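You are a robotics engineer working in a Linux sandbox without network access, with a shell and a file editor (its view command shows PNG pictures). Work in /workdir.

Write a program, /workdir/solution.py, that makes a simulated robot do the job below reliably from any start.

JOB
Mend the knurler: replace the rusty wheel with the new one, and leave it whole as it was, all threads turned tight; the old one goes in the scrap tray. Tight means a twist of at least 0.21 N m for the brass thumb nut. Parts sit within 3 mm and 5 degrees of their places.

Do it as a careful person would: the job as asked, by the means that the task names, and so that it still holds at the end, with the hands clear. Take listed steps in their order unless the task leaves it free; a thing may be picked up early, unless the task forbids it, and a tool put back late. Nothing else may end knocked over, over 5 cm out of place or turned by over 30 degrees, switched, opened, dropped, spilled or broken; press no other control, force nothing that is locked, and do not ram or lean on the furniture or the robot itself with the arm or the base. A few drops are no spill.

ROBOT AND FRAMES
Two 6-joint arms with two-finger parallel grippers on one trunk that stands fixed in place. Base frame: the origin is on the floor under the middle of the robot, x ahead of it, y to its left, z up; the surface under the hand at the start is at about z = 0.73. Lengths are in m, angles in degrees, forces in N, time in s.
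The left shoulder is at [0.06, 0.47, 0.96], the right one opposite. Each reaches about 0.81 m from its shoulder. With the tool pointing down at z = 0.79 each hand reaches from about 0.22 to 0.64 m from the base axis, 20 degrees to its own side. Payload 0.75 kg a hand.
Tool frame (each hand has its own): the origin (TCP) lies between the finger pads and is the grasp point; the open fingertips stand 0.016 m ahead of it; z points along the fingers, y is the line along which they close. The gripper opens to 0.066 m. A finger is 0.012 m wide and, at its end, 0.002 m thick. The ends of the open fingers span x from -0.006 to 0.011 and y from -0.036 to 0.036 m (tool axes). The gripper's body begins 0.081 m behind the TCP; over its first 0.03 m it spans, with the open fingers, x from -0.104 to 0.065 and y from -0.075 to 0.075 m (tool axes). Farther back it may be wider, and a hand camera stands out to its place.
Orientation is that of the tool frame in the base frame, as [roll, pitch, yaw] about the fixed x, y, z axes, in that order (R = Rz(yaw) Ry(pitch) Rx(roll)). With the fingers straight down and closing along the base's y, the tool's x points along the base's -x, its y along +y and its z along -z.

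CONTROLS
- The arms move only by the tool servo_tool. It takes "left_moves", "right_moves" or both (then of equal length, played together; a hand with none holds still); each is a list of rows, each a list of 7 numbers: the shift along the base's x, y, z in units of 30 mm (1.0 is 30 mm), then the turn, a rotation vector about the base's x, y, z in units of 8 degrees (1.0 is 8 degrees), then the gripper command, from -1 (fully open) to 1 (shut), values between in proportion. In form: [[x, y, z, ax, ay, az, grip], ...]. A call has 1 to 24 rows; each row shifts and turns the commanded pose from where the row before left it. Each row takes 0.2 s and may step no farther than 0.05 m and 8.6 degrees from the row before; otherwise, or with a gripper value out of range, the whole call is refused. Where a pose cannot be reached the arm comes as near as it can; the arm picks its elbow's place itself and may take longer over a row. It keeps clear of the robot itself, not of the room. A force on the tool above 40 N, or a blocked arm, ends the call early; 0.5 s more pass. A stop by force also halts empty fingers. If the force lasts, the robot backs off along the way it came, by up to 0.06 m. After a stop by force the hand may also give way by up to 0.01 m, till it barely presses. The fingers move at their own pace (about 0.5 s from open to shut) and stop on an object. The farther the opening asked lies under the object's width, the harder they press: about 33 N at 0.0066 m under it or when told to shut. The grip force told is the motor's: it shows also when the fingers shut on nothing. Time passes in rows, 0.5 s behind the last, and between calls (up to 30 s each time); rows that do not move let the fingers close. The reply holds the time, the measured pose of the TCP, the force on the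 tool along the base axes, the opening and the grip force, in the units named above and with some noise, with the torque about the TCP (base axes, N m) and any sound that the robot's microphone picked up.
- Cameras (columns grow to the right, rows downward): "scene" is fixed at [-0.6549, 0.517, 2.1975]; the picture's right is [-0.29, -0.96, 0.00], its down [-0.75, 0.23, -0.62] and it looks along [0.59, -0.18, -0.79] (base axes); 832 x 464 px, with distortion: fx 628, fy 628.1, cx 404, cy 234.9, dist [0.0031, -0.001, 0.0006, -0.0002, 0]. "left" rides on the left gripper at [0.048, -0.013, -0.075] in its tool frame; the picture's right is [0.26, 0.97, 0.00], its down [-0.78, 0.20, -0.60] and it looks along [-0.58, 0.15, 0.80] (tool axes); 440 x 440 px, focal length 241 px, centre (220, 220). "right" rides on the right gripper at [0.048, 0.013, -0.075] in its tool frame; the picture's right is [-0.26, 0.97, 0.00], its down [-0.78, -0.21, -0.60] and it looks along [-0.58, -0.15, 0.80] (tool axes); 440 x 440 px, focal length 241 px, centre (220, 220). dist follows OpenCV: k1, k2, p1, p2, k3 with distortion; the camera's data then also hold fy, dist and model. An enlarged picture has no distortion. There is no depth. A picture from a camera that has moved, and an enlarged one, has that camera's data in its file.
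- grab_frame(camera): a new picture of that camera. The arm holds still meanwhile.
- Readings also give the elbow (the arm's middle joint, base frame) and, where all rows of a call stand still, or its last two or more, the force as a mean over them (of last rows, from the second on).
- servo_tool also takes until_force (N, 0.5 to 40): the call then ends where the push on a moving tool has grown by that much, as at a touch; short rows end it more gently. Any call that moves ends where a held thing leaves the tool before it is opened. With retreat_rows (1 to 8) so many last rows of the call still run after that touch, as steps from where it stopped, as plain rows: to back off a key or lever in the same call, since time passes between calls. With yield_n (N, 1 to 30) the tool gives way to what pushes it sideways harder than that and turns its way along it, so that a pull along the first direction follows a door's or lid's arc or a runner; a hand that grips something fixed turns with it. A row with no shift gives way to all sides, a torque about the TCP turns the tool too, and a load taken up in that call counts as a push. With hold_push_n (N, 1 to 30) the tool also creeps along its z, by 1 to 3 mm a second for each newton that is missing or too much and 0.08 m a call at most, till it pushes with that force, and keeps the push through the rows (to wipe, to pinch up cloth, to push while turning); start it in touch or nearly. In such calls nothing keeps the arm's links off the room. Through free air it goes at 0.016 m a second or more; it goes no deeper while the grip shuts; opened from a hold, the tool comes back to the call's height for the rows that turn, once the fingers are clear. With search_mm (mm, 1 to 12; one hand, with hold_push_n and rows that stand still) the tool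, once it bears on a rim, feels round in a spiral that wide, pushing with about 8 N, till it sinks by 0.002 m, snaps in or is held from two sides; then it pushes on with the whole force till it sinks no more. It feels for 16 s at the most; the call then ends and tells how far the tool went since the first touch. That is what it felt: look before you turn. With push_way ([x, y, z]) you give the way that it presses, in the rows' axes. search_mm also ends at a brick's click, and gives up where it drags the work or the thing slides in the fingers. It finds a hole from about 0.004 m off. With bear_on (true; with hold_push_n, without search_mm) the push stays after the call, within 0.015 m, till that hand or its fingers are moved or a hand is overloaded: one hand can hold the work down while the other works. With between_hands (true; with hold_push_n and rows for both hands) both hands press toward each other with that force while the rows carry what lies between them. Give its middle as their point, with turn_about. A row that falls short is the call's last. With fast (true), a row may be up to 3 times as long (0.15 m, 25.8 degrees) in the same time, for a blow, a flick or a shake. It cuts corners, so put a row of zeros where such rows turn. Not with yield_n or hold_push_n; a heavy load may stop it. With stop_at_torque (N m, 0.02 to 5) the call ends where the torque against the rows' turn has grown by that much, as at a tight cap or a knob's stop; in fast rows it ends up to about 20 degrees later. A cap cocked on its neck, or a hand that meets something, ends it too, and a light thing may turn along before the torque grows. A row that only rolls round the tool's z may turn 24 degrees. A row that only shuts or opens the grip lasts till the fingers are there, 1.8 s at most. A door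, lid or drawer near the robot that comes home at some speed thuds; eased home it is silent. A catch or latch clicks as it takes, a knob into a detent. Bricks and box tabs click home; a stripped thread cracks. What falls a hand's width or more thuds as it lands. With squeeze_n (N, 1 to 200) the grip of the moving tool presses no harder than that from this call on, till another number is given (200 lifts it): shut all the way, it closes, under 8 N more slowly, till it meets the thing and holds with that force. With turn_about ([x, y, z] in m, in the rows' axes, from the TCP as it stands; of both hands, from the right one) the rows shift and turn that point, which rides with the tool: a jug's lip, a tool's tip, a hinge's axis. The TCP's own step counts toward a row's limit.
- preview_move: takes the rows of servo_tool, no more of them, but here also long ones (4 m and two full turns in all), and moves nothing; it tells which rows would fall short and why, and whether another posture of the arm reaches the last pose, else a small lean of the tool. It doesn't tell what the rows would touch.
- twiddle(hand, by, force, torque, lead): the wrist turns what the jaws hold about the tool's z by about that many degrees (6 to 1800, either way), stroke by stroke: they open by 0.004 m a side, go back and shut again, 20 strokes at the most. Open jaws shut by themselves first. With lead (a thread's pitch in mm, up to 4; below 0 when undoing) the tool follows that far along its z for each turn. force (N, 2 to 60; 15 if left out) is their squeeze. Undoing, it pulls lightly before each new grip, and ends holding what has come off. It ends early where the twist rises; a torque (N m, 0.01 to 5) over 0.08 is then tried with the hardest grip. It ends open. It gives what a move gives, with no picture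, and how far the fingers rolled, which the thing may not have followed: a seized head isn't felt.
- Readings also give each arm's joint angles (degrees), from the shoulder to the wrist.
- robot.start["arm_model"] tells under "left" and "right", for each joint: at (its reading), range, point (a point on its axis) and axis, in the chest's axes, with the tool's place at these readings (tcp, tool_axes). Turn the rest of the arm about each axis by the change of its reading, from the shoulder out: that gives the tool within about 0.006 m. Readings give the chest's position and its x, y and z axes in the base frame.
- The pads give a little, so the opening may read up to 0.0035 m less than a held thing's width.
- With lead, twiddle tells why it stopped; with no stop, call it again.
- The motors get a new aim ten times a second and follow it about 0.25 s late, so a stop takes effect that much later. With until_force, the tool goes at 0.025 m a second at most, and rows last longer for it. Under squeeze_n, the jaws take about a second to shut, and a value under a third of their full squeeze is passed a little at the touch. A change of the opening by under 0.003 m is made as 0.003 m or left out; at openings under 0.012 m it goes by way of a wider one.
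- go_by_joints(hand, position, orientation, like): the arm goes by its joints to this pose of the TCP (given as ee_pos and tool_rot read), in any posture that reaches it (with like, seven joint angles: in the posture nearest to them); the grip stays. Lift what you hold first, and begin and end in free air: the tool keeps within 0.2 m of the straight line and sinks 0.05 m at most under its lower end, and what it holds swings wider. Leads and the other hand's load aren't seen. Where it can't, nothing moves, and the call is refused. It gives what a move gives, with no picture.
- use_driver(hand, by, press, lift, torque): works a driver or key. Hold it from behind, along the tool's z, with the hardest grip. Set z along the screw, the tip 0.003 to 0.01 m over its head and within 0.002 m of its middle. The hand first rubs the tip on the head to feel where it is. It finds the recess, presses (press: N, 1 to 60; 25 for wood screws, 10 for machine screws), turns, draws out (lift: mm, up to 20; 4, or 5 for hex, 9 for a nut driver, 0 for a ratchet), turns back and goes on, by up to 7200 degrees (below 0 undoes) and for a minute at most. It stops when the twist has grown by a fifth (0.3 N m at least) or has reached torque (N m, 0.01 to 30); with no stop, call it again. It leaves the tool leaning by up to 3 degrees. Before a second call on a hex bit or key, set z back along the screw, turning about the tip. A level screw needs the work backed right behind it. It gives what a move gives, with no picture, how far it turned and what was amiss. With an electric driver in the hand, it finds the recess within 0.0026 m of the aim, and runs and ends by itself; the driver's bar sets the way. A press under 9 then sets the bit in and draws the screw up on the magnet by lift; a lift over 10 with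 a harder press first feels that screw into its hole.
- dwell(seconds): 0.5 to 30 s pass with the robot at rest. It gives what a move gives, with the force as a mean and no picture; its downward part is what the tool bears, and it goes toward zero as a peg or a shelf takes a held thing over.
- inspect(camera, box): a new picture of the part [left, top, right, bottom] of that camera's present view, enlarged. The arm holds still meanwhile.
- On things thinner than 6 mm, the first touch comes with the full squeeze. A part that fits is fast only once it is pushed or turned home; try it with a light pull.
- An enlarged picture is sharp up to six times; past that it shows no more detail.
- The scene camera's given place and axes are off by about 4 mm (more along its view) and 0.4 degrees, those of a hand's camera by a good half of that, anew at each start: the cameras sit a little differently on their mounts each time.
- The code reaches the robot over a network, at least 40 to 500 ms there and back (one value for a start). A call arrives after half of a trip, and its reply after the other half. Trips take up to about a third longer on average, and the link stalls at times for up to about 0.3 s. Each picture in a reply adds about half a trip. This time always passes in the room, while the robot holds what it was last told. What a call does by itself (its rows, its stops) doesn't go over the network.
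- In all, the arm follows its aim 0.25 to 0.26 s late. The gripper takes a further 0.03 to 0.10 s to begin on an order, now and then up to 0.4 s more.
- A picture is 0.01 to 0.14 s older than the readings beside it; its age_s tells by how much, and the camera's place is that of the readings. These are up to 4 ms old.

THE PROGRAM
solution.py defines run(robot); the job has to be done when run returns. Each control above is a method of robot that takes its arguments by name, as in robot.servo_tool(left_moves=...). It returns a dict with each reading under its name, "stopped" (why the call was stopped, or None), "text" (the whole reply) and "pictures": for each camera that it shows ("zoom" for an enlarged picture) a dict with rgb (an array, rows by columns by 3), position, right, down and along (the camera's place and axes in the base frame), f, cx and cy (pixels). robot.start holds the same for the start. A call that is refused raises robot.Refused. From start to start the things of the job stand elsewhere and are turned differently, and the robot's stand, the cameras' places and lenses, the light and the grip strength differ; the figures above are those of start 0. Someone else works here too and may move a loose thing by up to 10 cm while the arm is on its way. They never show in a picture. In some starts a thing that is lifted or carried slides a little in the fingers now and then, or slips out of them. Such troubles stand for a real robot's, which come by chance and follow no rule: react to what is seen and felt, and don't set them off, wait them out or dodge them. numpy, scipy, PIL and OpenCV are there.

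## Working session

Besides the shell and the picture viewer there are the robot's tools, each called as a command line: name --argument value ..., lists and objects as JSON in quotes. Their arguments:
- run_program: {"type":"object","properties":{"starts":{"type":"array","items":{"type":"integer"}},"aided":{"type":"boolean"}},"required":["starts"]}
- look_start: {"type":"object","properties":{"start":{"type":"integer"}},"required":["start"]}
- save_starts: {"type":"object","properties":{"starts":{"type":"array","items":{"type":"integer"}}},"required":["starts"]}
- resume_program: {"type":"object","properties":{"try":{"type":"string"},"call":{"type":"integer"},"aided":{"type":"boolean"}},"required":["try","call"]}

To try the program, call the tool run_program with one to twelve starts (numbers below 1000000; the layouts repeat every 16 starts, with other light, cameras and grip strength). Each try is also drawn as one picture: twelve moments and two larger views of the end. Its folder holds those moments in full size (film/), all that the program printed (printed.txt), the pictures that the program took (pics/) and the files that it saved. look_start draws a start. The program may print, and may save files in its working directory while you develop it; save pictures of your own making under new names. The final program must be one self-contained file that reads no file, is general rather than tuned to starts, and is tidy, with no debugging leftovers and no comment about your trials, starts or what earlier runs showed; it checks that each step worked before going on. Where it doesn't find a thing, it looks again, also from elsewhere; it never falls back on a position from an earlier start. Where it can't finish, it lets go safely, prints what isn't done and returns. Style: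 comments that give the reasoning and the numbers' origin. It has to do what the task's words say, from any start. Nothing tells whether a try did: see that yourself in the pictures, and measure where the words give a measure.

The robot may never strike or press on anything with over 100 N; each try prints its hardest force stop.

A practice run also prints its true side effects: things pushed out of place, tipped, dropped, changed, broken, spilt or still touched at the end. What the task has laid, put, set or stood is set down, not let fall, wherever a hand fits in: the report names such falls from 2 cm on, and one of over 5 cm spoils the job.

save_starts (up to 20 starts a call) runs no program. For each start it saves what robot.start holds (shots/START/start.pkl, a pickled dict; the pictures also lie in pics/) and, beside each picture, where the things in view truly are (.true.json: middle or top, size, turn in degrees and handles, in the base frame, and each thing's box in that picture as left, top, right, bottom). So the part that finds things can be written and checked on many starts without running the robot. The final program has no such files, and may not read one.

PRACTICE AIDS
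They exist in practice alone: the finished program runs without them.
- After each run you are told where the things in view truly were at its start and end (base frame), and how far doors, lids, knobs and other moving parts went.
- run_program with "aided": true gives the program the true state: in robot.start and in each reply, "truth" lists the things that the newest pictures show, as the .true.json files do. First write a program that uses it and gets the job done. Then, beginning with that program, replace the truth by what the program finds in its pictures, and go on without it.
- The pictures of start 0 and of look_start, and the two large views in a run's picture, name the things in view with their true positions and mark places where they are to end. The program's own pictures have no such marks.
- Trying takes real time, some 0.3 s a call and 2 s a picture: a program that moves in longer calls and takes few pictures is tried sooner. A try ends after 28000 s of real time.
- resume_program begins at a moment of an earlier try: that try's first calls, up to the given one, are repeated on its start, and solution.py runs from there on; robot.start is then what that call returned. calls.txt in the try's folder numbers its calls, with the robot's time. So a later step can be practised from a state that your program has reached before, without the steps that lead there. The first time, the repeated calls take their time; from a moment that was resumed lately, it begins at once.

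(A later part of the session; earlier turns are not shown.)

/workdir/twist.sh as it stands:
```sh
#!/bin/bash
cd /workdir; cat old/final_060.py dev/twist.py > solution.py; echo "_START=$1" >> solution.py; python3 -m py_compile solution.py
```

resume_program --try "061_start448" --call 320 --aided true

```text
start 448: the program ran to its end; ended at 681 s after 103 calls; force stops 0; side effects: none; picture: runs/063_start448/film.png
truly, at the start (base frame, m): new wheel middle [0.239, 0.137, 0.741], turned -37.0 degrees; yellow bridge middle [0.277, 0.256, 0.786], turned -45.0 degrees; brass thumb nut middle [0.236, 0.297, 0.799], turned -45.0 degrees; brass thumb nut middle [0.318, 0.215, 0.799], turned -45.0 degrees; rusty wheel middle [0.277, 0.256, 0.769], turned -45.0 degrees; scrap tray top [0.386, 0.087, 0.734], turned 129.0 degrees; leaflet middle [0.439, 0.491, 0.863], turned -55.0 degrees; scrap tray middle [0.386, 0.087, 0.745], turned -51.0 degrees; sample box right lid wing middle [0.118, 0.669, 0.731], turned to 0.0 degrees (shut 90.0, open 0.0); red plug middle [0.639, -0.009, 0.737], turned -135.0 degrees; blue plug middle [0.636, -0.063, 0.737], turned -135.0 degrees
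truly, at the end (base frame, m): new wheel middle [0.278, 0.256, 0.769], turned -84.0 degrees; yellow bridge middle [0.277, 0.256, 0.786], turned -44.0 degrees; brass thumb nut middle [0.236, 0.297, 0.799], turned 21.0 degrees; brass thumb nut middle [0.318, 0.215, 0.799], turned -55.0 degrees; rusty wheel middle [0.391, 0.084, 0.745], turned -44.0 degrees; scrap tray top [0.387, 0.087, 0.734], turned 129.0 degrees; leaflet middle [0.439, 0.491, 0.863], turned -55.0 degrees; sample box right lid wing middle [0.118, 0.669, 0.731], turned to 0.0 degrees (shut 90.0, open 0.0); scrap tray middle [0.387, 0.087, 0.745], turned -51.0 degrees
truly, parts that move: sample box right lid wing turns from 90 (shut) to 0 (open) degrees: 0 at the start, 0 to 0 on the way, 0 at the end; sample box lid turns from 90 (shut) to 0 (open) degrees: 0 at the start, 0 to 0 on the way, 0 at the end; sample box back wall turns from 90 (shut) to 0 (open) degrees: -0 at the start, -0 to -0 on the way, -0 at the end; sample box lid flap turns from 90 (shut) to 0 (open) degrees: 0 at the start, 0 to 0 on the way, 0 at the end
nut at [0.248 0.312] angle (25.0, [0.236, 0.297])
 aim 0.17 met True torque before/held/free 0.04 -0.15 -0.08 rolled 2.2 nut angle (25.0, [0.236, 0.297])
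 aim 0.21 met True torque before/held/free 0.01 -0.18 -0.05 rolled 2.0 nut angle (25.0, [0.236, 0.297])
 aim 0.26 met True torque before/held/free 0.06 0.01 -0.08 rolled 1.6 nut angle (25.0, [0.236, 0.297])
 aim 0.34 met True torque before/held/free 0.14 0.05 0.06 rolled -5.3 nut angle (21.0, [0.236, 0.297])
nut at [0.329 0.228] angle (-54.0, [0.318, 0.215])
 aim 0.17 met True torque before/held/free 0.01 -0.17 0.04 rolled 0.9 nut angle (-53.0, [0.318, 0.215])
 aim 0.21 met True torque before/held/free 0.15 -0.03 0.0 rolled -16.8 nut angle (-54.0, [0.318, 0.215])
 aim 0.26 met True torque before/held/free -0.12 -0.09 -0.03 rolled -15.8 nut angle (-55.0, [0.318, 0.215])
 aim 0.34 met True torque before/held/free -0.12 -0.12 -0.12 rolled -18.4 nut angle (-55.0, [0.318, 0.215])
```

```bash
cd /workdir && ./twist.sh 426
```

```text
(no output)
```

resume_program --try "060_start426" --call 476 --aided true

```text
start 426: the program ran to its end; ended at 1007 s after 107 calls; force stops 0; side effects: none; picture: runs/064_start426/film.png
truly, at the start (base frame, m): new wheel middle [0.361, 0.036, 0.741], turned 169.0 degrees; yellow bridge middle [0.477, 0.085, 0.786], turned -90.0 degrees; brass thumb nut middle [0.477, 0.143, 0.799], turned -90.0 degrees; brass thumb nut middle [0.477, 0.027, 0.799], turned -90.0 degrees; rusty wheel middle [0.477, 0.085, 0.769], turned -90.0 degrees; scrap tray top [0.515, -0.063, 0.734], turned 107.0 degrees; stirrers middle [0.362, 0.39, 0.738], turned -6.0 degrees; scrap tray middle [0.515, -0.063, 0.745], turned -73.0 degrees; black lids middle [0.487, 0.39, 0.738], turned -90.0 degrees; sample box right front ear middle [0.356, 0.48, 0.731], turned to -0.0 degrees (shut 90.0, open 0.0); sample box right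 side middle [0.458, 0.48, 0.731], turned to 0.0 degrees (shut 90.0, open 0.0)
truly, at the end (base frame, m): new wheel middle [0.477, 0.085, 0.769], turned 178.0 degrees; yellow bridge middle [0.477, 0.086, 0.786], turned -90.0 degrees; brass thumb nut middle [0.477, 0.143, 0.799], turned -80.0 degrees; brass thumb nut middle [0.477, 0.027, 0.799], turned 177.0 degrees; rusty wheel middle [0.516, -0.052, 0.745], turned -89.0 degrees; scrap tray top [0.515, -0.063, 0.734], turned 107.0 degrees; stirrers middle [0.362, 0.39, 0.738], turned -6.0 degrees; sample box right front ear middle [0.356, 0.48, 0.731], turned to -0.0 degrees (shut 90.0, open 0.0); black lids middle [0.487, 0.39, 0.738], turned -90.0 degrees; sample box right side middle [0.458, 0.48, 0.731], turned to 0.0 degrees (shut 90.0, open 0.0); sample box inner wall middle [0.305, 0.6, 0.731], turned to 0.0 degrees (shut 90.0, open 0.0); sample box wall top middle [0.331, 0.6, 0.731], turned to -0.0 degrees (shut 90.0, open 0.0); blue plug middle [0.505, -0.394, 0.737], turned 180.0 degrees; sample box front wall middle [0.358, 0.6, 0.731], turned to -0.0 degrees (shut 90.0, open 0.0); red plug middle [0.545, -0.358, 0.737], turned 180.0 degrees; sample box middle [0.458, 0.6, 0.731], turned -90.0 degrees
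truly, parts that move: sample box right front ear turns from 90 (shut) to 0 (open) degrees: -0 at the start, -0 to -0 on the way, -0 at the end; sample box right side turns from 90 (shut) to 0 (open) degrees: 0 at the start, 0 to 0 on the way, 0 at the end; sample box inner wall turns from 90 (shut) to 0 (open) degrees: 0 at the start, 0 to 0 on the way, 0 at the end; sample box wall top turns from 90 (shut) to 0 (open) degrees: -0 at the start, -0 to -0 on the way, -0 at the end; sample box front wall turns from 90 (shut) to 0 (open) degrees: -0 at the start, -0 to -0 on the way, -0 at the end; sample box right back ear turns from 90 (shut) to 0 (open) degrees: 0 at the start, 0 to 0 on the way, 0 at the end; sample box right lid wing turns from 90 (shut) to 0 (open) degrees: 0 at the start, 0 to 0 on the way, 0 at the end; sample box back wall turns from 90 (shut) to 0 (open) degrees: -0 at the start, -0 to -0 on the way, -0 at the end
nut at [0.471 0.164] angle (-78.0, [0.477, 0.143])
 aim 0.17 met True torque before/held/free 0.04 -0.15 -0.1 rolled -2.7 nut angle (-78.0, [0.477, 0.143])
 aim 0.21 met True torque before/held/free -0.03 -0.13 -0.12 rolled -7.3 nut angle (-78.0, [0.477, 0.143])
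 aim 0.26 met True torque before/held/free -0.01 -0.13 -0.11 rolled -12.4 nut angle (-79.0, [0.477, 0.143])
 aim 0.34 met False torque before/held/free -0.02 0.14 0.02 rolled -32.6 nut angle (-80.0, [0.477, 0.143])
nut at [0.482 0.049] angle (179.0, [0.477, 0.027])
 aim 0.17 met True torque before/held/free 0.04 -0.1 -0.08 rolled -13.9 nut angle (179.0, [0.477, 0.027])
 aim 0.21 met True torque before/held/free 0.04 -0.11 -0.11 rolled -14.5 nut angle (178.0, [0.477, 0.027])
 aim 0.26 met True torque before/held/free -0.07 -0.1 -0.09 rolled -13.3 nut angle (178.0, [0.477, 0.027])
 aim 0.34 met True torque before/held/free -0.08 -0.14 -0.04 rolled -18.9 nut angle (177.0, [0.477, 0.027])
```

```bash
cd /workdir && cp old/final_060.py solution.py && cmp solution.py runs/061_start448/solution.py && cmp solution.py runs/060_start425/solution.py && echo identical
```

```text
identical
```

run_program --starts '[449,450,451,452,453,454,455,456,457,458,459,460]'

```text
start 449: the program ran to its end; ended at 669 s after 341 calls; force stops 0; side effects: none; picture: runs/065_start449/film.png
truly, at the start (base frame, m): new wheel middle [0.286, 0.094, 0.741], turned -63.0 degrees; yellow bridge middle [0.377, 0.035, 0.786], turned -90.0 degrees; brass thumb nut middle [0.377, 0.093, 0.799], turned -90.0 degrees; brass thumb nut middle [0.377, -0.023, 0.799], turned -90.0 degrees; rusty wheel middle [0.377, 0.035, 0.769], turned -90.0 degrees; scrap tray top [0.359, -0.128, 0.734], turned 77.0 degrees; scrap tray middle [0.359, -0.128, 0.745], turned -103.0 degrees; stirrers middle [0.262, 0.34, 0.738], turned -6.0 degrees; black lids middle [0.387, 0.34, 0.738], turned -90.0 degrees; sample box right side middle [0.358, 0.43, 0.731], turned to 0.0 degrees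 (shut 90.0, open 0.0); sample box right front ear middle [0.256, 0.43, 0.731], turned to -0.0 degrees (shut 90.0, open 0.0); leaflet middle [0.672, 0.069, 0.863], turned -71.0 degrees; sample box right back ear middle [0.458, 0.43, 0.731], turned to 0.0 degrees (shut 90.0, open 0.0); red plug middle [0.445, -0.408, 0.737], turned 180.0 degrees
truly, at the end (base frame, m): new wheel middle [0.377, 0.035, 0.769], turned -45.0 degrees; yellow bridge middle [0.377, 0.035, 0.786], turned -90.0 degrees; brass thumb nut middle [0.377, 0.093, 0.799], turned -116.0 degrees; brass thumb nut middle [0.377, -0.023, 0.799], turned -54.0 degrees; rusty wheel middle [0.36, -0.128, 0.745], turned -70.0 degrees; scrap tray top [0.359, -0.128, 0.734], turned 77.0 degrees; stirrers middle [0.262, 0.34, 0.738], turned -6.0 degrees; sample box right front ear middle [0.256, 0.43, 0.731], turned to -0.0 degrees (shut 90.0, open 0.0); sample box right side middle [0.358, 0.43, 0.731], turned to 0.0 degrees (shut 90.0, open 0.0); black lids middle [0.387, 0.34, 0.738], turned -90.0 degrees; blue plug middle [0.405, -0.444, 0.737], turned 180.0 degrees; sample box front wall middle [0.258, 0.55, 0.731], turned to -0.0 degrees (shut 90.0, open 0.0); sample box wall top middle [0.231, 0.55, 0.731], turned to -0.0 degrees (shut 90.0, open 0.0); red plug middle [0.445, -0.408, 0.737], turned 180.0 degrees; sample box inner wall middle [0.205, 0.55, 0.731], turned to 0.0 degrees (shut 90.0, open 0.0); sample box middle [0.358, 0.55, 0.731], turned -90.0 degrees
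truly, parts that move: sample box right side turns from 90 (shut) to 0 (open) degrees: 0 at the start, 0 to 0 on the way, 0 at the end; sample box right front ear turns from 90 (shut) to 0 (open) degrees: -0 at the start, -0 to -0 on the way, -0 at the end; sample box right back ear turns from 90 (shut) to 0 (open) degrees: 0 at the start, 0 to 0 on the way, 0 at the end; sample box front wall turns from 90 (shut) to 0 (open) degrees: -0 at the start, -0 to -0 on the way, -0 at the end; sample box wall top turns from 90 (shut) to 0 (open) degrees: -0 at the start, -0 to -0 on the way, -0 at the end; sample box inner wall turns from 90 (shut) to 0 (open) degrees: 0 at the start, 0 to 0 on the way, 0 at the end; sample box back wall turns from 90 (shut) to 0 (open) degrees: -0 at the start, -0 to -0 on the way, -0 at the end; sample box lid turns from 90 (shut) to 0 (open) degrees: 0 at the start, 0 to 0 on the way, 0 at the end
Trying again: a thumb nut did not catch its thread

start 450: the program ran to its end; ended at 579 s after 336 calls; force stops 0; side effects: none; picture: runs/065_start450/film.png
truly, at the start (base frame, m): new wheel middle [0.418, 0.199, 0.741], turned 180.0 degrees; yellow bridge middle [0.427, 0.035, 0.786], turned -90.0 degrees; brass thumb nut middle [0.427, 0.093, 0.799], turned -90.0 degrees; brass thumb nut middle [0.427, -0.023, 0.799], turned -90.0 degrees; rusty wheel middle [0.427, 0.035, 0.769], turned -90.0 degrees; scrap tray top [0.348, -0.128, 0.734], turned -168.0 degrees; scrap tray middle [0.348, -0.128, 0.745], turned 12.0 degrees; stirrers middle [0.312, 0.34, 0.738], turned -6.0 degrees; black lids middle [0.437, 0.34, 0.738], turned -90.0 degrees; sample box right front ear middle [0.306, 0.43, 0.731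], turned to -0.0 degrees (shut 90.0, open 0.0); sample box right side middle [0.408, 0.43, 0.731], turned to 0.0 degrees (shut 90.0, open 0.0); leaflet middle [0.698, -0.007, 0.863], turned -94.0 degrees
truly, at the end (base frame, m): new wheel middle [0.427, 0.035, 0.769], turned 162.0 degrees; yellow bridge middle [0.427, 0.035, 0.786], turned -90.0 degrees; brass thumb nut middle [0.427, 0.093, 0.799], turned -122.0 degrees; brass thumb nut middle [0.427, -0.023, 0.799], turned -106.0 degrees; rusty wheel middle [0.351, -0.128, 0.745], turned -133.0 degrees; scrap tray top [0.348, -0.128, 0.734], turned -168.0 degrees; stirrers middle [0.312, 0.34, 0.738], turned -6.0 degrees; sample box right front ear middle [0.306, 0.43, 0.731], turned to -0.0 degrees (shut 90.0, open 0.0); sample box right side middle [0.408, 0.43, 0.731], turned to 0.0 degrees (shut 90.0, open 0.0); sample box wall top middle [0.281, 0.55, 0.731], turned to -0.0 degrees (shut 90.0, open 0.0); sample box inner wall middle [0.255, 0.55, 0.731], turned to 0.0 degrees (shut 90.0, open 0.0); sample box front wall middle [0.308, 0.55, 0.731], turned to -0.0 degrees (shut 90.0, open 0.0); black lids middle [0.437, 0.34, 0.738], turned -90.0 degrees; blue plug middle [0.455, -0.444, 0.737], turned 180.0 degrees; sample box middle [0.408, 0.55, 0.731], turned -90.0 degrees; red plug middle [0.495, -0.408, 0.737], turned 180.0 degrees
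truly, parts that move: sample box right front ear turns from 90 (shut) to 0 (open) degrees: -0 at the start, -0 to -0 on the way, -0 at the end; sample box right side turns from 90 (shut) to 0 (open) degrees: 0 at the start, 0 to 0 on the way, 0 at the end; sample box inner wall turns from 90 (shut) to 0 (open) degrees: 0 at the start, 0 to 0 on the way, 0 at the end; sample box wall top turns from 90 (shut) to 0 (open) degrees: -0 at the start, -0 to -0 on the way, -0 at the end; sample box front wall turns from 90 (shut) to 0 (open) degrees: -0 at the start, -0 to -0 on the way, -0 at the end; sample box back wall turns from 90 (shut) to 0 (open) degrees: -0 at the start, -0 to -0 on the way, -0 at the end; sample box right back ear turns from 90 (shut) to 0 (open) degrees: 0 at the start, 0 to 0 on the way, 0 at the end; sample box right lid wing turns from 90 (shut) to 0 (open) degrees: 0 at the start, 0 to 0 on the way, 0 at the end

start 451: the program ran to its end; ended at 539 s after 308 calls; force stops 0; side effects: none; picture: runs/065_start451/film.png
truly, at the start (base frame, m): new wheel middle [0.357, 0.152, 0.741], turned -170.0 degrees; yellow bridge middle [0.377, -0.065, 0.786], turned -90.0 degrees; brass thumb nut middle [0.377, -0.007, 0.799], turned -90.0 degrees; brass thumb nut middle [0.377, -0.123, 0.799], turned -90.0 degrees; rusty wheel middle [0.377, -0.065, 0.769], turned -90.0 degrees; scrap tray top [0.378, -0.241, 0.734], turned 76.0 degrees; black lids middle [0.387, 0.24, 0.738], turned -90.0 degrees; scrap tray middle [0.378, -0.241, 0.745], turned -104.0 degrees; stirrers middle [0.262, 0.24, 0.738], turned -6.0 degrees; sample box right side middle [0.358, 0.33, 0.731], turned to 0.0 degrees (shut 90.0, open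 0.0); sample box right front ear middle [0.256, 0.33, 0.731], turned to -0.0 degrees (shut 90.0, open 0.0); red plug middle [0.445, -0.508, 0.737], turned 180.0 degrees; sample box right back ear middle [0.458, 0.33, 0.731], turned to 0.0 degrees (shut 90.0, open 0.0); leaflet middle [0.628, -0.066, 0.863], turned -87.0 degrees; yellow plug middle [0.525, -0.508, 0.737], turned 180.0 degrees; blue plug middle [0.405, -0.544, 0.737], turned 180.0 degrees
truly, at the end (base frame, m): new wheel middle [0.377, -0.065, 0.769], turned -180.0 degrees; yellow bridge middle [0.377, -0.065, 0.786], turned -90.0 degrees; brass thumb nut middle [0.377, -0.007, 0.799], turned -53.0 degrees; brass thumb nut middle [0.377, -0.123, 0.799], turned -101.0 degrees; rusty wheel middle [0.376, -0.243, 0.745], turned -61.0 degrees; scrap tray top [0.377, -0.245, 0.734], turned 75.0 degrees; sample box front wall middle [0.258, 0.45, 0.731], turned to -0.0 degrees (shut 90.0, open 0.0); sample box wall top middle [0.231, 0.45, 0.731], turned to -0.0 degrees (shut 90.0, open 0.0); sample box right front ear middle [0.256, 0.33, 0.731], turned to -0.0 degrees (shut 90.0, open 0.0); sample box inner wall middle [0.205, 0.45, 0.731], turned to 0.0 degrees (shut 90.0, open 0.0); sample box middle [0.358, 0.45, 0.731], turned -90.0 degrees; sample box right side middle [0.358, 0.33, 0.731], turned to 0.0 degrees (shut 90.0, open 0.0); stirrers middle [0.262, 0.24, 0.738], turned -6.0 degrees; sample box left front ear middle [0.256, 0.57, 0.731], turned to -0.0 degrees (shut 90.0, open 0.0); scrap tray middle [0.377, -0.245, 0.745], turned -105.0 degrees; sample box left side middle [0.358, 0.57, 0.731], turned to 0.0 degrees (shut 90.0, open 0.0)
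truly, parts that move: sample box right side turns from 90 (shut) to 0 (open) degrees: 0 at the start, 0 to 0 on the way, 0 at the end; sample box right front ear turns from 90 (shut) to 0 (open) degrees: -0 at the start, -0 to -0 on the way, -0 at the end; sample box right back ear turns from 90 (shut) to 0 (open) degrees: 0 at the start, 0 to 0 on the way, 0 at the end; sample box front wall turns from 90 (shut) to 0 (open) degrees: -0 at the start, -0 to -0 on the way, -0 at the end; sample box wall top turns from 90 (shut) to 0 (open) degrees: -0 at the start, -0 to -0 on the way, -0 at the end; sample box inner wall turns from 90 (shut) to 0 (open) degrees: 0 at the start, 0 to 0 on the way, 0 at the end; sample box left front ear turns from 90 (shut) to 0 (open) degrees: -0 at the start, -0 to -0 on the way, -0 at the end; sample box left side turns from 90 (shut) to 0 (open) degrees: 0 at the start, 0 to 0 on the way, 0 at the end
Trying again: the right hand was stopped: stopped in row 12 (right hand): the held thing left the tool; the commanded pose is now the measured one

start 452: the program ran to its end; ended at 648 s after 338 calls; force stops 0; side effects: none; picture: runs/065_start452/film.png
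truly, at the start (base frame, m): new wheel middle [0.367, 0.175, 0.741], turned -91.0 degrees; yellow bridge middle [0.377, -0.015, 0.786], turned -90.0 degrees; brass thumb nut middle [0.377, 0.043, 0.799], turned -90.0 degrees; brass thumb nut middle [0.377, -0.073, 0.799], turned -90.0 degrees; rusty wheel middle [0.377, -0.015, 0.769], turned -90.0 degrees; scrap tray top [0.338, -0.191, 0.734], turned 60.0 degrees; black lids middle [0.387, 0.29, 0.738], turned -90.0 degrees; stirrers middle [0.262, 0.29, 0.738], turned -6.0 degrees; scrap tray middle [0.338, -0.191, 0.745], turned -120.0 degrees; sample box right side middle [0.358, 0.38, 0.731], turned to 0.0 degrees (shut 90.0, open 0.0); sample box right back ear middle [0.458, 0.38, 0.731], turned to 0.0 degrees (shut 90.0, open 0.0); leaflet middle [0.625, 0.0, 0.863], turned -94.0 degrees; sample box right front ear middle [0.256, 0.38, 0.731], turned to -0.0 degrees (shut 90.0, open 0.0); sample box right lid wing middle [0.557, 0.39, 0.731], turned to 0.0 degrees (shut 90.0, open 0.0); sample box middle [0.358, 0.5, 0.731], turned -90.0 degrees; sample box back wall middle [0.459, 0.5, 0.731], turned to -0.0 degrees (shut 90.0, open 0.0)
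truly, at the end (base frame, m): new wheel middle [0.377, -0.015, 0.769], turned -107.0 degrees; yellow bridge middle [0.377, -0.015, 0.786], turned -90.0 degrees; brass thumb nut middle [0.377, 0.043, 0.799], turned -122.0 degrees; brass thumb nut middle [0.377, -0.073, 0.799], turned -53.0 degrees; rusty wheel middle [0.342, -0.191, 0.745], turned -105.0 degrees; scrap tray top [0.337, -0.192, 0.734], turned 61.0 degrees; sample box right front ear middle [0.256, 0.38, 0.731], turned to -0.0 degrees (shut 90.0, open 0.0); sample box right side middle [0.358, 0.38, 0.731], turned to 0.0 degrees (shut 90.0, open 0.0); stirrers middle [0.262, 0.29, 0.738], turned -6.0 degrees; sample box front wall middle [0.258, 0.5, 0.731], turned to -0.0 degrees (shut 90.0, open 0.0); sample box wall top middle [0.231, 0.5, 0.731], turned to -0.0 degrees (shut 90.0, open 0.0); sample box inner wall middle [0.205, 0.5, 0.731], turned to 0.0 degrees (shut 90.0, open 0.0); sample box middle [0.358, 0.5, 0.731], turned -90.0 degrees; black lids middle [0.387, 0.29, 0.738], turned -90.0 degrees; blue plug middle [0.405, -0.494, 0.737], turned 180.0 degrees; red plug middle [0.445, -0.458, 0.737], turned 180.0 degrees
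truly, parts that move: sample box right side turns from 90 (shut) to 0 (open) degrees: 0 at the start, 0 to 0 on the way, 0 at the end; sample box right back ear turns from 90 (shut) to 0 (open) degrees: 0 at the start, 0 to 0 on the way, 0 at the end; sample box right front ear turns from 90 (shut) to 0 (open) degrees: -0 at the start, -0 to -0 on the way, -0 at the end; sample box right lid wing turns from 90 (shut) to 0 (open) degrees: 0 at the start, 0 to 0 on the way, 0 at the end; sample box back wall turns from 90 (shut) to 0 (open) degrees: -0 at the start, -0 to -0 on the way, -0 at the end; sample box front wall turns from 90 (shut) to 0 (open) degrees: -0 at the start, -0 to -0 on the way, -0 at the end; sample box wall top turns from 90 (shut) to 0 (open) degrees: -0 at the start, -0 to -0 on the way, -0 at the end; sample box inner wall turns from 90 (shut) to 0 (open) degrees: 0 at the start, 0 to 0 on the way, 0 at the end
Trying again: the new wheel did not go down its pegs

start 453: the program ran to its end; ended at 616 s after 338 calls; force stops 0; side effects: none; picture: runs/065_start453/film.png
truly, at the start (base frame, m): new wheel middle [0.383, 0.004, 0.741], turned -108.0 degrees; yellow bridge middle [0.419, 0.115, 0.786], turned -45.0 degrees; brass thumb nut middle [0.378, 0.156, 0.799], turned -45.0 degrees; brass thumb nut middle [0.46, 0.074, 0.799], turned -45.0 degrees; rusty wheel middle [0.419, 0.115, 0.769], turned -45.0 degrees; scrap tray top [0.546, -0.032, 0.734], turned 126.0 degrees; black lids middle [0.21, 0.337, 0.738], turned -45.0 degrees; leaflet middle [0.628, 0.3, 0.863], turned -49.0 degrees; scrap tray middle [0.546, -0.032, 0.745], turned -54.0 degrees; sample box right side middle [0.126, 0.381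, 0.731], turned to 0.0 degrees (shut 90.0, open 0.0); sample box right back ear middle [0.197, 0.451, 0.731], turned to 0.0 degrees (shut 90.0, open 0.0); sample box right lid wing middle [0.259, 0.528, 0.731], turned to 0.0 degrees (shut 90.0, open 0.0)
truly, at the end (base frame, m): new wheel middle [0.419, 0.115, 0.769], turned -92.0 degrees; yellow bridge middle [0.419, 0.114, 0.786], turned -45.0 degrees; brass thumb nut middle [0.378, 0.156, 0.799], turned -39.0 degrees; brass thumb nut middle [0.46, 0.074, 0.799], turned -41.0 degrees; rusty wheel middle [0.559, -0.041, 0.745], turned 0.0 degrees; scrap tray top [0.546, -0.032, 0.734], turned 126.0 degrees; black lids middle [0.21, 0.337, 0.738], turned -45.0 degrees; sample box right back ear middle [0.197, 0.451, 0.731], turned to 0.0 degrees (shut 90.0, open 0.0); sample box right lid wing middle [0.259, 0.528, 0.731], turned to 0.0 degrees (shut 90.0, open 0.0); sample box right side middle [0.126, 0.381, 0.731], turned to 0.0 degrees (shut 90.0, open 0.0); sample box back wall middle [0.112, 0.536, 0.731], turned to -0.0 degrees (shut 90.0, open 0.0); sample box lid middle [0.179, 0.604, 0.731], turned to 0.0 degrees (shut 90.0, open 0.0); sample box lid flap middle [0.243, 0.668, 0.731], turned to 0.0 degrees (shut 90.0, open 0.0); leaflet middle [0.628, 0.3, 0.863], turned -49.0 degrees; leaflet middle [0.342, 0.766, 0.863], turned -45.0 degrees; sample box left lid wing middle [0.104, 0.683, 0.731], turned to 0.0 degrees (shut 90.0, open 0.0)
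truly, parts that move: sample box right side turns from 90 (shut) to 0 (open) degrees: 0 at the start, 0 to 0 on the way, 0 at the end; sample box right back ear turns from 90 (shut) to 0 (open) degrees: 0 at the start, 0 to 0 on the way, 0 at the end; sample box right lid wing turns from 90 (shut) to 0 (open) degrees: 0 at the start, 0 to 0 on the way, 0 at the end; sample box back wall turns from 90 (shut) to 0 (open) degrees: -0 at the start, -0 to -0 on the way, -0 at the end; sample box lid turns from 90 (shut) to 0 (open) degrees: 0 at the start, 0 to 0 on the way, 0 at the end; sample box left lid wing turns from 90 (shut) to 0 (open) degrees: 0 at the start, 0 to 0 on the way, 0 at the end; sample box lid flap turns from 90 (shut) to 0 (open) degrees: 0 at the start, 0 to 0 on the way, 0 at the end
Trying again: the bridge no longer lies as it did
Trying again: something is under the bridge

start 454: the program ran to its end; ended at 617 s after 307 calls; force stops 0; side effects: none; picture: runs/065_start454/film.png
truly, at the start (base frame, m): new wheel middle [0.376, 0.114, 0.741], turned -60.0 degrees; yellow bridge middle [0.377, -0.015, 0.786], turned -90.0 degrees; brass thumb nut middle [0.377, 0.043, 0.799], turned -90.0 degrees; brass thumb nut middle [0.377, -0.073, 0.799], turned -90.0 degrees; rusty wheel middle [0.377, -0.015, 0.769], turned -90.0 degrees; scrap tray top [0.388, -0.178, 0.734], turned 106.0 degrees; black lids middle [0.387, 0.29, 0.738], turned -90.0 degrees; stirrers middle [0.262, 0.29, 0.738], turned -6.0 degrees; scrap tray middle [0.388, -0.178, 0.745], turned -74.0 degrees; leaflet middle [0.668, -0.019, 0.863], turned -87.0 degrees; sample box right side middle [0.358, 0.38, 0.731], turned to 0.0 degrees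 (shut 90.0, open 0.0); sample box right front ear middle [0.256, 0.38, 0.731], turned to -0.0 degrees (shut 90.0, open 0.0); sample box right back ear middle [0.458, 0.38, 0.731], turned to 0.0 degrees (shut 90.0, open 0.0); sample box right lid wing middle [0.557, 0.39, 0.731], turned to 0.0 degrees (shut 90.0, open 0.0)
truly, at the end (base frame, m): new wheel middle [0.377, -0.015, 0.769], turned -45.0 degrees; yellow bridge middle [0.377, -0.015, 0.786], turned -90.0 degrees; brass thumb nut middle [0.377, 0.043, 0.799], turned -103.0 degrees; brass thumb nut middle [0.377, -0.073, 0.799], turned -50.0 degrees; rusty wheel middle [0.388, -0.175, 0.745], turned -44.0 degrees; scrap tray top [0.388, -0.178, 0.734], turned 106.0 degrees; sample box right front ear middle [0.256, 0.38, 0.731], turned to -0.0 degrees (shut 90.0, open 0.0); sample box right side middle [0.358, 0.38, 0.731], turned to 0.0 degrees (shut 90.0, open 0.0); stirrers middle [0.262, 0.29, 0.738], turned -6.0 degrees; sample box front wall middle [0.258, 0.5, 0.731], turned to -0.0 degrees (shut 90.0, open 0.0); sample box wall top middle [0.231, 0.5, 0.731], turned to -0.0 degrees (shut 90.0, open 0.0); sample box inner wall middle [0.205, 0.5, 0.731], turned to 0.0 degrees (shut 90.0, open 0.0); sample box middle [0.358, 0.5, 0.731], turned -90.0 degrees; black lids middle [0.387, 0.29, 0.738], turned -90.0 degrees; blue plug middle [0.405, -0.494, 0.737], turned 180.0 degrees; red plug middle [0.445, -0.458, 0.737], turned 180.0 degrees
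truly, parts that move: sample box right side turns from 90 (shut) to 0 (open) degrees: 0 at the start, 0 to 0 on the way, 0 at the end; sample box right front ear turns from 90 (shut) to 0 (open) degrees: -0 at the start, -0 to -0 on the way, -0 at the end; sample box right back ear turns from 90 (shut) to 0 (open) degrees: 0 at the start, 0 to 0 on the way, 0 at the end; sample box right lid wing turns from 90 (shut) to 0 (open) degrees: 0 at the start, 0 to 0 on the way, 0 at the end; sample box front wall turns from 90 (shut) to 0 (open) degrees: -0 at the start, -0 to -0 on the way, -0 at the end; sample box wall top turns from 90 (shut) to 0 (open) degrees: -0 at the start, -0 to -0 on the way, -0 at the end; sample box inner wall turns from 90 (shut) to 0 (open) degrees: 0 at the start, 0 to 0 on the way, 0 at the end

start 455: the program ran to its end; ended at 605 s after 354 calls; force stops 1, the hardest at 40 N; side effects: none; picture: runs/065_start455/film.png
truly, at the start (base frame, m): new wheel middle [0.324, -0.062, 0.741], turned 52.0 degrees; yellow bridge middle [0.477, -0.115, 0.786], turned -90.0 degrees; brass thumb nut middle [0.477, -0.057, 0.799], turned -90.0 degrees; brass thumb nut middle [0.477, -0.173, 0.799], turned -90.0 degrees; rusty wheel middle [0.477, -0.115, 0.769], turned -90.0 degrees; scrap tray top [0.482, -0.285, 0.734], turned 91.0 degrees; stirrers middle [0.362, 0.19, 0.738], turned -6.0 degrees; black lids middle [0.487, 0.19, 0.738], turned -90.0 degrees; scrap tray middle [0.482, -0.285, 0.745], turned -89.0 degrees; sample box right front ear middle [0.356, 0.28, 0.731], turned to -0.0 degrees (shut 90.0, open 0.0); sample box right side middle [0.458, 0.28, 0.731], turned to 0.0 degrees (shut 90.0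, open 0.0); sample box right back ear middle [0.558, 0.28, 0.731], turned to 0.0 degrees (shut 90.0, open 0.0); leaflet middle [0.706, -0.047, 0.863], turned -90.0 degrees; sample box front wall middle [0.358, 0.4, 0.731], turned to -0.0 degrees (shut 90.0, open 0.0); sample box wall top middle [0.331, 0.4, 0.731], turned to -0.0 degrees (shut 90.0, open 0.0); sample box inner wall middle [0.305, 0.4, 0.731], turned to 0.0 degrees (shut 90.0, open 0.0)
truly, at the end (base frame, m): new wheel middle [0.477, -0.115, 0.769], turned 36.0 degrees; yellow bridge middle [0.478, -0.115, 0.786], turned -90.0 degrees; brass thumb nut middle [0.477, -0.057, 0.799], turned -48.0 degrees; brass thumb nut middle [0.477, -0.173, 0.799], turned -43.0 degrees; rusty wheel middle [0.487, -0.287, 0.745], turned -43.0 degrees; scrap tray top [0.483, -0.285, 0.734], turned 91.0 degrees; sample box inner wall middle [0.305, 0.4, 0.731], turned to 0.0 degrees (shut 90.0, open 0.0); sample box wall top middle [0.331, 0.4, 0.731], turned to -0.0 degrees (shut 90.0, open 0.0); sample box front wall middle [0.358, 0.4, 0.731], turned to -0.0 degrees (shut 90.0, open 0.0); sample box right front ear middle [0.356, 0.28, 0.731], turned to -0.0 degrees (shut 90.0, open 0.0); sample box middle [0.458, 0.4, 0.731], turned -90.0 degrees; sample box left side middle [0.458, 0.52, 0.731], turned to 0.0 degrees (shut 90.0, open 0.0); stirrers middle [0.362, 0.19, 0.738], turned -6.0 degrees; sample box right side middle [0.458, 0.28, 0.731], turned to 0.0 degrees (shut 90.0, open 0.0); scrap tray middle [0.483, -0.285, 0.745], turned -89.0 degrees; sample box back wall middle [0.558, 0.4, 0.731], turned to -0.0 degrees (shut 90.0, open 0.0)
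truly, parts that move: sample box right front ear turns from 90 (shut) to 0 (open) degrees: -0 at the start, -0 to -0 on the way, -0 at the end; sample box right side turns from 90 (shut) to 0 (open) degrees: 0 at the start, 0 to 0 on the way, 0 at the end; sample box right back ear turns from 90 (shut) to 0 (open) degrees: 0 at the start, 0 to 0 on the way, 0 at the end; sample box front wall turns from 90 (shut) to 0 (open) degrees: -0 at the start, -0 to -0 on the way, -0 at the end; sample box wall top turns from 90 (shut) to 0 (open) degrees: -0 at the start, -0 to -0 on the way, -0 at the end; sample box inner wall turns from 90 (shut) to 0 (open) degrees: 0 at the start, 0 to 0 on the way, 0 at the end; sample box left side turns from 90 (shut) to 0 (open) degrees: 0 at the start, 0 to 0 on the way, 0 at the end; sample box back wall turns from 90 (shut) to 0 (open) degrees: -0 at the start, -0 to -0 on the way, -0 at the end
Trying again: the right hand was stopped: stopped in row 3 (right hand): the force on the tool passed its limit at 40 N (the readings are from after the stop); the commanded pose is now the measured one

start 456: the program ran to its end; ended at 562 s after 299 calls; force stops 0; side effects: none; picture: runs/065_start456/film.png
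truly, at the start (base frame, m): new wheel middle [0.267, 0.181, 0.741], turned -37.0 degrees; yellow bridge middle [0.377, 0.085, 0.786], turned -90.0 degrees; brass thumb nut middle [0.377, 0.143, 0.799], turned -90.0 degrees; brass thumb nut middle [0.377, 0.027, 0.799], turned -90.0 degrees; rusty wheel middle [0.377, 0.085, 0.769], turned -90.0 degrees; scrap tray top [0.32, -0.097, 0.734], turned 71.0 degrees; scrap tray middle [0.32, -0.097, 0.745], turned -109.0 degrees; black lids middle [0.387, 0.39, 0.738], turned -90.0 degrees; stirrers middle [0.262, 0.39, 0.738], turned -6.0 degrees; leaflet middle [0.618, 0.122, 0.863], turned -100.0 degrees; sample box right side middle [0.358, 0.48, 0.731], turned to 0.0 degrees (shut 90.0, open 0.0); sample box right front ear middle [0.256, 0.48, 0.731], turned to -0.0 degrees (shut 90.0, open 0.0); sample box right back ear middle [0.458, 0.48, 0.731], turned to 0.0 degrees (shut 90.0, open 0.0); sample box right lid wing middle [0.556, 0.49, 0.731], turned to 0.0 degrees (shut 90.0, open 0.0)
truly, at the end (base frame, m): new wheel middle [0.377, 0.085, 0.769], turned -83.0 degrees; yellow bridge middle [0.377, 0.085, 0.786], turned -89.0 degrees; brass thumb nut middle [0.377, 0.143, 0.799], turned -131.0 degrees; brass thumb nut middle [0.377, 0.027, 0.799], turned -108.0 degrees; rusty wheel middle [0.32, -0.097, 0.745], turned -123.0 degrees; scrap tray top [0.318, -0.094, 0.734], turned 70.0 degrees; stirrers middle [0.262, 0.39, 0.738], turned -6.0 degrees; sample box right front ear middle [0.256, 0.48, 0.731], turned to -0.0 degrees (shut 90.0, open 0.0); black lids middle [0.387, 0.39, 0.738], turned -90.0 degrees; sample box right side middle [0.358, 0.48, 0.731], turned to 0.0 degrees (shut 90.0,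 open 0.0); blue plug middle [0.405, -0.394, 0.737], turned 180.0 degrees; red plug middle [0.445, -0.358, 0.737], turned 180.0 degrees; sample box right back ear middle [0.458, 0.48, 0.731], turned to 0.0 degrees (shut 90.0, open 0.0); sample box front wall middle [0.258, 0.6, 0.731], turned to -0.0 degrees (shut 90.0, open 0.0); black plug middle [0.485, -0.394, 0.737], turned 180.0 degrees; sample box wall top middle [0.231, 0.6, 0.731], turned to -0.0 degrees (shut 90.0, open 0.0)
truly, parts that move: sample box right side turns from 90 (shut) to 0 (open) degrees: 0 at the start, 0 to 0 on the way, 0 at the end; sample box right front ear turns from 90 (shut) to 0 (open) degrees: -0 at the start, -0 to -0 on the way, -0 at the end; sample box right back ear turns from 90 (shut) to 0 (open) degrees: 0 at the start, 0 to 0 on the way, 0 at the end; sample box right lid wing turns from 90 (shut) to 0 (open) degrees: 0 at the start, 0 to 0 on the way, 0 at the end; sample box front wall turns from 90 (shut) to 0 (open) degrees: -0 at the start, -0 to -0 on the way, -0 at the end; sample box wall top turns from 90 (shut) to 0 (open) degrees: -0 at the start, -0 to -0 on the way, -0 at the end; sample box inner wall turns from 90 (shut) to 0 (open) degrees: 0 at the start, 0 to 0 on the way, 0 at the end; sample box back wall turns from 90 (shut) to 0 (open) degrees: -0 at the start, -0 to -0 on the way, -0 at the end

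start 457: the program ran to its end; ended at 615 s after 296 calls; force stops 0; side effects: none; picture: runs/065_start457/film.png
truly, at the start (base frame, m): new wheel middle [0.312, 0.103, 0.741], turned -13.0 degrees; yellow bridge middle [0.377, -0.015, 0.786], turned -90.0 degrees; brass thumb nut middle [0.377, 0.043, 0.799], turned -90.0 degrees; brass thumb nut middle [0.377, -0.073, 0.799], turned -90.0 degrees; rusty wheel middle [0.377, -0.015, 0.769], turned -90.0 degrees; scrap tray top [0.401, -0.185, 0.734], turned 65.0 degrees; scrap tray middle [0.401, -0.185, 0.745], turned -115.0 degrees; black lids middle [0.387, 0.29, 0.738], turned -90.0 degrees; stirrers middle [0.262, 0.29, 0.738], turned -6.0 degrees; red plug middle [0.445, -0.458, 0.737], turned 180.0 degrees; leaflet middle [0.624, 0.013, 0.863], turned -90.0 degrees; yellow plug middle [0.525, -0.458, 0.737], turned 180.0 degrees; sample box right side middle [0.358, 0.38, 0.731], turned to 0.0 degrees (shut 90.0, open 0.0); blue plug middle [0.405, -0.494, 0.737], turned 180.0 degrees; sample box right front ear middle [0.256, 0.38, 0.731], turned to -0.0 degrees (shut 90.0, open 0.0); black plug middle [0.485, -0.494, 0.737], turned 180.0 degrees
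truly, at the end (base frame, m): new wheel middle [0.377, -0.015, 0.769], turned -12.0 degrees; yellow bridge middle [0.377, -0.015, 0.786], turned -90.0 degrees; brass thumb nut middle [0.377, 0.043, 0.799], turned -125.0 degrees; brass thumb nut middle [0.377, -0.073, 0.799], turned -51.0 degrees; rusty wheel middle [0.403, -0.181, 0.745], turned -105.0 degrees; scrap tray top [0.402, -0.184, 0.734], turned 65.0 degrees; sample box right front ear middle [0.256, 0.38, 0.731], turned to -0.0 degrees (shut 90.0, open 0.0); sample box right side middle [0.358, 0.38, 0.731], turned to 0.0 degrees (shut 90.0, open 0.0); sample box front wall middle [0.258, 0.5, 0.731], turned to -0.0 degrees (shut 90.0, open 0.0); stirrers middle [0.262, 0.29, 0.738], turned -6.0 degrees; sample box wall top middle [0.231, 0.5, 0.731], turned to -0.0 degrees (shut 90.0, open 0.0); sample box inner wall middle [0.205, 0.5, 0.731], turned to 0.0 degrees (shut 90.0, open 0.0); sample box middle [0.358, 0.5, 0.731], turned -90.0 degrees; black lids middle [0.387, 0.29, 0.738], turned -90.0 degrees; blue plug middle [0.405, -0.494, 0.737], turned 180.0 degrees; red plug middle [0.445, -0.458, 0.737], turned 180.0 degrees
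truly, parts that move: sample box right side turns from 90 (shut) to 0 (open) degrees: 0 at the start, 0 to 0 on the way, 0 at the end; sample box right front ear turns from 90 (shut) to 0 (open) degrees: -0 at the start, -0 to -0 on the way, -0 at the end; sample box front wall turns from 90 (shut) to 0 (open) degrees: -0 at the start, -0 to -0 on the way, -0 at the end; sample box wall top turns from 90 (shut) to 0 (open) degrees: -0 at the start, -0 to -0 on the way, -0 at the end; sample box inner wall turns from 90 (shut) to 0 (open) degrees: 0 at the start, 0 to 0 on the way, 0 at the end; sample box right back ear turns from 90 (shut) to 0 (open) degrees: 0 at the start, 0 to 0 on the way, 0 at the end; sample box right lid wing turns from 90 (shut) to 0 (open) degrees: 0 at the start, 0 to 0 on the way, 0 at the end

start 458: the program ran to its end; ended at 756 s after 410 calls; force stops 0; side effects: none; picture: runs/065_start458/film.png
truly, at the start (base frame, m): new wheel middle [0.361, 0.036, 0.741], turned 169.0 degrees; yellow bridge middle [0.477, 0.085, 0.786], turned -90.0 degrees; brass thumb nut middle [0.477, 0.143, 0.799], turned -90.0 degrees; brass thumb nut middle [0.477, 0.027, 0.799], turned -90.0 degrees; rusty wheel middle [0.477, 0.085, 0.769], turned -90.0 degrees; scrap tray top [0.515, -0.063, 0.734], turned 107.0 degrees; scrap tray middle [0.515, -0.063, 0.745], turned -73.0 degrees; stirrers middle [0.362, 0.39, 0.738], turned -6.0 degrees; black lids middle [0.487, 0.39, 0.738], turned -90.0 degrees; sample box right front ear middle [0.356, 0.48, 0.731], turned to -0.0 degrees (shut 90.0, open 0.0); sample box right side middle [0.458, 0.48, 0.731], turned to 0.0 degrees (shut 90.0, open 0.0); red plug middle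 [0.545, -0.358, 0.737], turned 180.0 degrees; blue plug middle [0.505, -0.394, 0.737], turned 180.0 degrees
truly, at the end (base frame, m): new wheel middle [0.477, 0.085, 0.769], turned -173.0 degrees; yellow bridge middle [0.477, 0.085, 0.786], turned -90.0 degrees; brass thumb nut middle [0.477, 0.143, 0.799], turned -78.0 degrees; brass thumb nut middle [0.477, 0.027, 0.799], turned -143.0 degrees; rusty wheel middle [0.516, -0.055, 0.745], turned -90.0 degrees; scrap tray top [0.515, -0.063, 0.734], turned 107.0 degrees; stirrers middle [0.362, 0.39, 0.738], turned -6.0 degrees; sample box right front ear middle [0.356, 0.48, 0.731], turned to -0.0 degrees (shut 90.0, open 0.0); sample box right side middle [0.458, 0.48, 0.731], turned to 0.0 degrees (shut 90.0, open 0.0); sample box inner wall middle [0.305, 0.6, 0.731], turned to 0.0 degrees (shut 90.0, open 0.0); black lids middle [0.487, 0.39, 0.738], turned -90.0 degrees; sample box wall top middle [0.331, 0.6, 0.731], turned to -0.0 degrees (shut 90.0, open 0.0); sample box front wall middle [0.358, 0.6, 0.731], turned to -0.0 degrees (shut 90.0, open 0.0); blue plug middle [0.505, -0.394, 0.737], turned 180.0 degrees; sample box middle [0.458, 0.6, 0.731], turned -90.0 degrees; red plug middle [0.545, -0.358, 0.737], turned 180.0 degrees
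truly, parts that move: sample box right front ear turns from 90 (shut) to 0 (open) degrees: -0 at the start, -0 to -0 on the way, -0 at the end; sample box right side turns from 90 (shut) to 0 (open) degrees: 0 at the start, 0 to 0 on the way, 0 at the end; sample box inner wall turns from 90 (shut) to 0 (open) degrees: 0 at the start, 0 to 0 on the way, 0 at the end; sample box wall top turns from 90 (shut) to 0 (open) degrees: -0 at the start, -0 to -0 on the way, -0 at the end; sample box front wall turns from 90 (shut) to 0 (open) degrees: -0 at the start, -0 to -0 on the way, -0 at the end; sample box right back ear turns from 90 (shut) to 0 (open) degrees: 0 at the start, 0 to 0 on the way, 0 at the end; sample box right lid wing turns from 90 (shut) to 0 (open) degrees: 0 at the start, 0 to 0 on the way, 0 at the end; sample box back wall turns from 90 (shut) to 0 (open) degrees: -0 at the start, -0 to -0 on the way, -0 at the end
Trying again: the rusty wheel no longer lies as it did
Trying again: the place for the rusty wheel is out of reach

start 459: the program ran to its end; ended at 622 s after 306 calls; force stops 0; side effects: none; picture: runs/065_start459/film.png
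truly, at the start (base frame, m): new wheel middle [0.339, 0.124, 0.741], turned -129.0 degrees; yellow bridge middle [0.377, -0.015, 0.786], turned -90.0 degrees; brass thumb nut middle [0.377, 0.043, 0.799], turned -90.0 degrees; brass thumb nut middle [0.377, -0.073, 0.799], turned -90.0 degrees; rusty wheel middle [0.377, -0.015, 0.769], turned -90.0 degrees; scrap tray top [0.463, -0.171, 0.734], turned 70.0 degrees; scrap tray middle [0.463, -0.171, 0.745], turned -110.0 degrees; black lids middle [0.387, 0.29, 0.738], turned -90.0 degrees; stirrers middle [0.262, 0.29, 0.738], turned -6.0 degrees; red plug middle [0.445, -0.458, 0.737], turned 180.0 degrees; leaflet middle [0.684, -0.051, 0.863], turned -93.0 degrees; blue plug middle [0.405, -0.494, 0.737], turned 180.0 degrees; sample box right side middle [0.358, 0.38, 0.731], turned to 0.0 degrees (shut 90.0, open 0.0); sample box right front ear middle [0.256, 0.38, 0.731], turned to -0.0 degrees (shut 90.0, open 0.0); black plug middle [0.485, -0.494, 0.737], turned 180.0 degrees
truly, at the end (base frame, m): new wheel middle [0.377, -0.015, 0.769], turned -144.0 degrees; yellow bridge middle [0.377, -0.015, 0.786], turned -90.0 degrees; brass thumb nut middle [0.377, 0.043, 0.799], turned -115.0 degrees; brass thumb nut middle [0.377, -0.073, 0.799], turned -51.0 degrees; rusty wheel middle [0.464, -0.168, 0.745], turned -76.0 degrees; scrap tray top [0.463, -0.171, 0.734], turned 70.0 degrees; sample box right front ear middle [0.256, 0.38, 0.731], turned to -0.0 degrees (shut 90.0, open 0.0); stirrers middle [0.262, 0.29, 0.738], turned -6.0 degrees; sample box right side middle [0.358, 0.38, 0.731], turned to 0.0 degrees (shut 90.0, open 0.0); sample box front wall middle [0.258, 0.5, 0.731], turned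 to -0.0 degrees (shut 90.0, open 0.0); sample box wall top middle [0.231, 0.5, 0.731], turned to -0.0 degrees (shut 90.0, open 0.0); sample box inner wall middle [0.205, 0.5, 0.731], turned to 0.0 degrees (shut 90.0, open 0.0); sample box middle [0.358, 0.5, 0.731], turned -90.0 degrees; black lids middle [0.387, 0.29, 0.738], turned -90.0 degrees; blue plug middle [0.405, -0.494, 0.737], turned 180.0 degrees; red plug middle [0.445, -0.458, 0.737], turned 180.0 degrees
truly, parts that move: sample box right side turns from 90 (shut) to 0 (open) degrees: 0 at the start, 0 to 0 on the way, 0 at the end; sample box right front ear turns from 90 (shut) to 0 (open) degrees: -0 at the start, -0 to -0 on the way, -0 at the end; sample box front wall turns from 90 (shut) to 0 (open) degrees: -0 at the start, -0 to -0 on the way, -0 at the end; sample box wall top turns from 90 (shut) to 0 (open) degrees: -0 at the start, -0 to -0 on the way, -0 at the end; sample box inner wall turns from 90 (shut) to 0 (open) degrees: 0 at the start, 0 to 0 on the way, 0 at the end; sample box back wall turns from 90 (shut) to 0 (open) degrees: -0 at the start, -0 to -0 on the way, -0 at the end; sample box right back ear turns from 90 (shut) to 0 (open) degrees: 0 at the start, 0 to 0 on the way, 0 at the end; sample box right lid wing turns from 90 (shut) to 0 (open) degrees: 0 at the start, 0 to 0 on the way, 0 at the end

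start 460: the program ran to its end; ended at 570 s after 306 calls; force stops 0; side effects: none; picture: runs/065_start460/film.png
truly, at the start (base frame, m): new wheel middle [0.414, 0.146, 0.741], turned 58.0 degrees; yellow bridge middle [0.377, -0.015, 0.786], turned -90.0 degrees; brass thumb nut middle [0.377, 0.043, 0.799], turned -90.0 degrees; brass thumb nut middle [0.377, -0.073, 0.799], turned -90.0 degrees; rusty wheel middle [0.377, -0.015, 0.769], turned -90.0 degrees; scrap tray top [0.337, -0.203, 0.734], turned 74.0 degrees; black lids middle [0.387, 0.29, 0.738], turned -90.0 degrees; stirrers middle [0.262, 0.29, 0.738], turned -6.0 degrees; scrap tray middle [0.337, -0.203, 0.745], turned -106.0 degrees; sample box right side middle [0.358, 0.38, 0.731], turned to 0.0 degrees (shut 90.0, open 0.0); leaflet middle [0.641, -0.006, 0.863], turned -79.0 degrees; sample box right front ear middle [0.256, 0.38, 0.731], turned to -0.0 degrees (shut 90.0, open 0.0); sample box right back ear middle [0.458, 0.38, 0.731], turned to 0.0 degrees (shut 90.0, open 0.0)
truly, at the end (base frame, m): new wheel middle [0.377, -0.015, 0.769], turned 46.0 degrees; yellow bridge middle [0.377, -0.015, 0.786], turned -90.0 degrees; brass thumb nut middle [0.377, 0.043, 0.799], turned -121.0 degrees; brass thumb nut middle [0.377, -0.073, 0.799], turned -63.0 degrees; rusty wheel middle [0.337, -0.2, 0.745], turned -73.0 degrees; scrap tray top [0.337, -0.202, 0.734], turned 74.0 degrees; sample box middle [0.358, 0.5, 0.731], turned -90.0 degrees; blue plug middle [0.405, -0.494, 0.737], turned 180.0 degrees; red plug middle [0.445, -0.458, 0.737], turned 180.0 degrees; sample box right back ear middle [0.458, 0.38, 0.731], turned to 0.0 degrees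 (shut 90.0, open 0.0); sample box back wall middle [0.459, 0.5, 0.731], turned to -0.0 degrees (shut 90.0, open 0.0); scrap tray middle [0.337, -0.202, 0.745], turned -106.0 degrees; black plug middle [0.485, -0.494, 0.737], turned 180.0 degrees; yellow plug middle [0.525, -0.458, 0.737], turned 180.0 degrees; sample box right lid wing middle [0.557, 0.39, 0.731], turned to 0.0 degrees (shut 90.0, open 0.0); sample box lid middle [0.554, 0.5, 0.731], turned to 0.0 degrees (shut 90.0, open 0.0)
truly, parts that move: sample box right side turns from 90 (shut) to 0 (open) degrees: 0 at the start, 0 to 0 on the way, 0 at the end; sample box right front ear turns from 90 (shut) to 0 (open) degrees: -0 at the start, -0 to -0 on the way, -0 at the end; sample box right back ear turns from 90 (shut) to 0 (open) degrees: 0 at the start, 0 to 0 on the way, 0 at the end; sample box front wall turns from 90 (shut) to 0 (open) degrees: -0 at the start, -0 to -0 on the way, -0 at the end; sample box back wall turns from 90 (shut) to 0 (open) degrees: -0 at the start, -0 to -0 on the way, -0 at the end; sample box right lid wing turns from 90 (shut) to 0 (open) degrees: 0 at the start, 0 to 0 on the way, 0 at the end; sample box lid turns from 90 (shut) to 0 (open) degrees: 0 at the start, 0 to 0 on the way, 0 at the end; sample box left side turns from 90 (shut) to 0 (open) degrees: 0 at the start, 0 to 0 on the way, 0 at the end
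```

```bash
cd /workdir && cmp solution.py old/final_060.py && echo final-in-place; R="runs/060_* runs/061_* runs/065_*"; echo tries $(ls -d $R | wc -l); echo "gave up: $(grep -l Stopped: $(for r in $R; do echo $r/printed.txt; done) | wc -l)"; echo "with any retry: $(grep -l 'Trying again' $(for r in $R; do echo $r/printed.txt; done) | wc -l)"; echo "slips:"; grep -c "left the tool\|left the fingers" $(for r in $R; do echo $r/printed.txt; done) | grep -v ":0"; cat $(for r in $R; do echo $r/printed.txt; done) | sed 's/stopped in row [0-9]* ([a-z ]*)//; s/the \(left\|right\) hand/a hand/' | cut -c1-90 | sort | uniq -c | sort -rn
```

```text
final-in-place
tries 36
gave up: 0
with any retry: 19
slips:
runs/060_start426/printed.txt:3
runs/060_start427/printed.txt:1
runs/060_start432/printed.txt:2
runs/061_start443/printed.txt:1
runs/061_start448/printed.txt:1
runs/065_start451/printed.txt:1
      8 Trying again: a hand was stopped: : the held thing left the tool; the commanded pose is no
      3 Trying again: the rusty wheel no longer lies as it did
      3 Trying again: the bridge no longer lies as it did
      3 Trying again: a thumb nut did not catch its thread
      2 Trying again: the place for the rusty wheel is out of reach
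      2 Trying again: a thumb nut no longer lies as it did
      2 Trying again: a thumb nut could not be lined up
      1 Trying again: the new wheel no longer lies as it did
      1 Trying again: the new wheel did not go down its pegs
      1 Trying again: the bridge had to be drawn clear first
      1 Trying again: something is under the bridge
      1 Trying again: a thumb nut has left the fingers
      1 Trying again: a hand was stopped: : the force on the tool passed its limit at 40 N (the re
```

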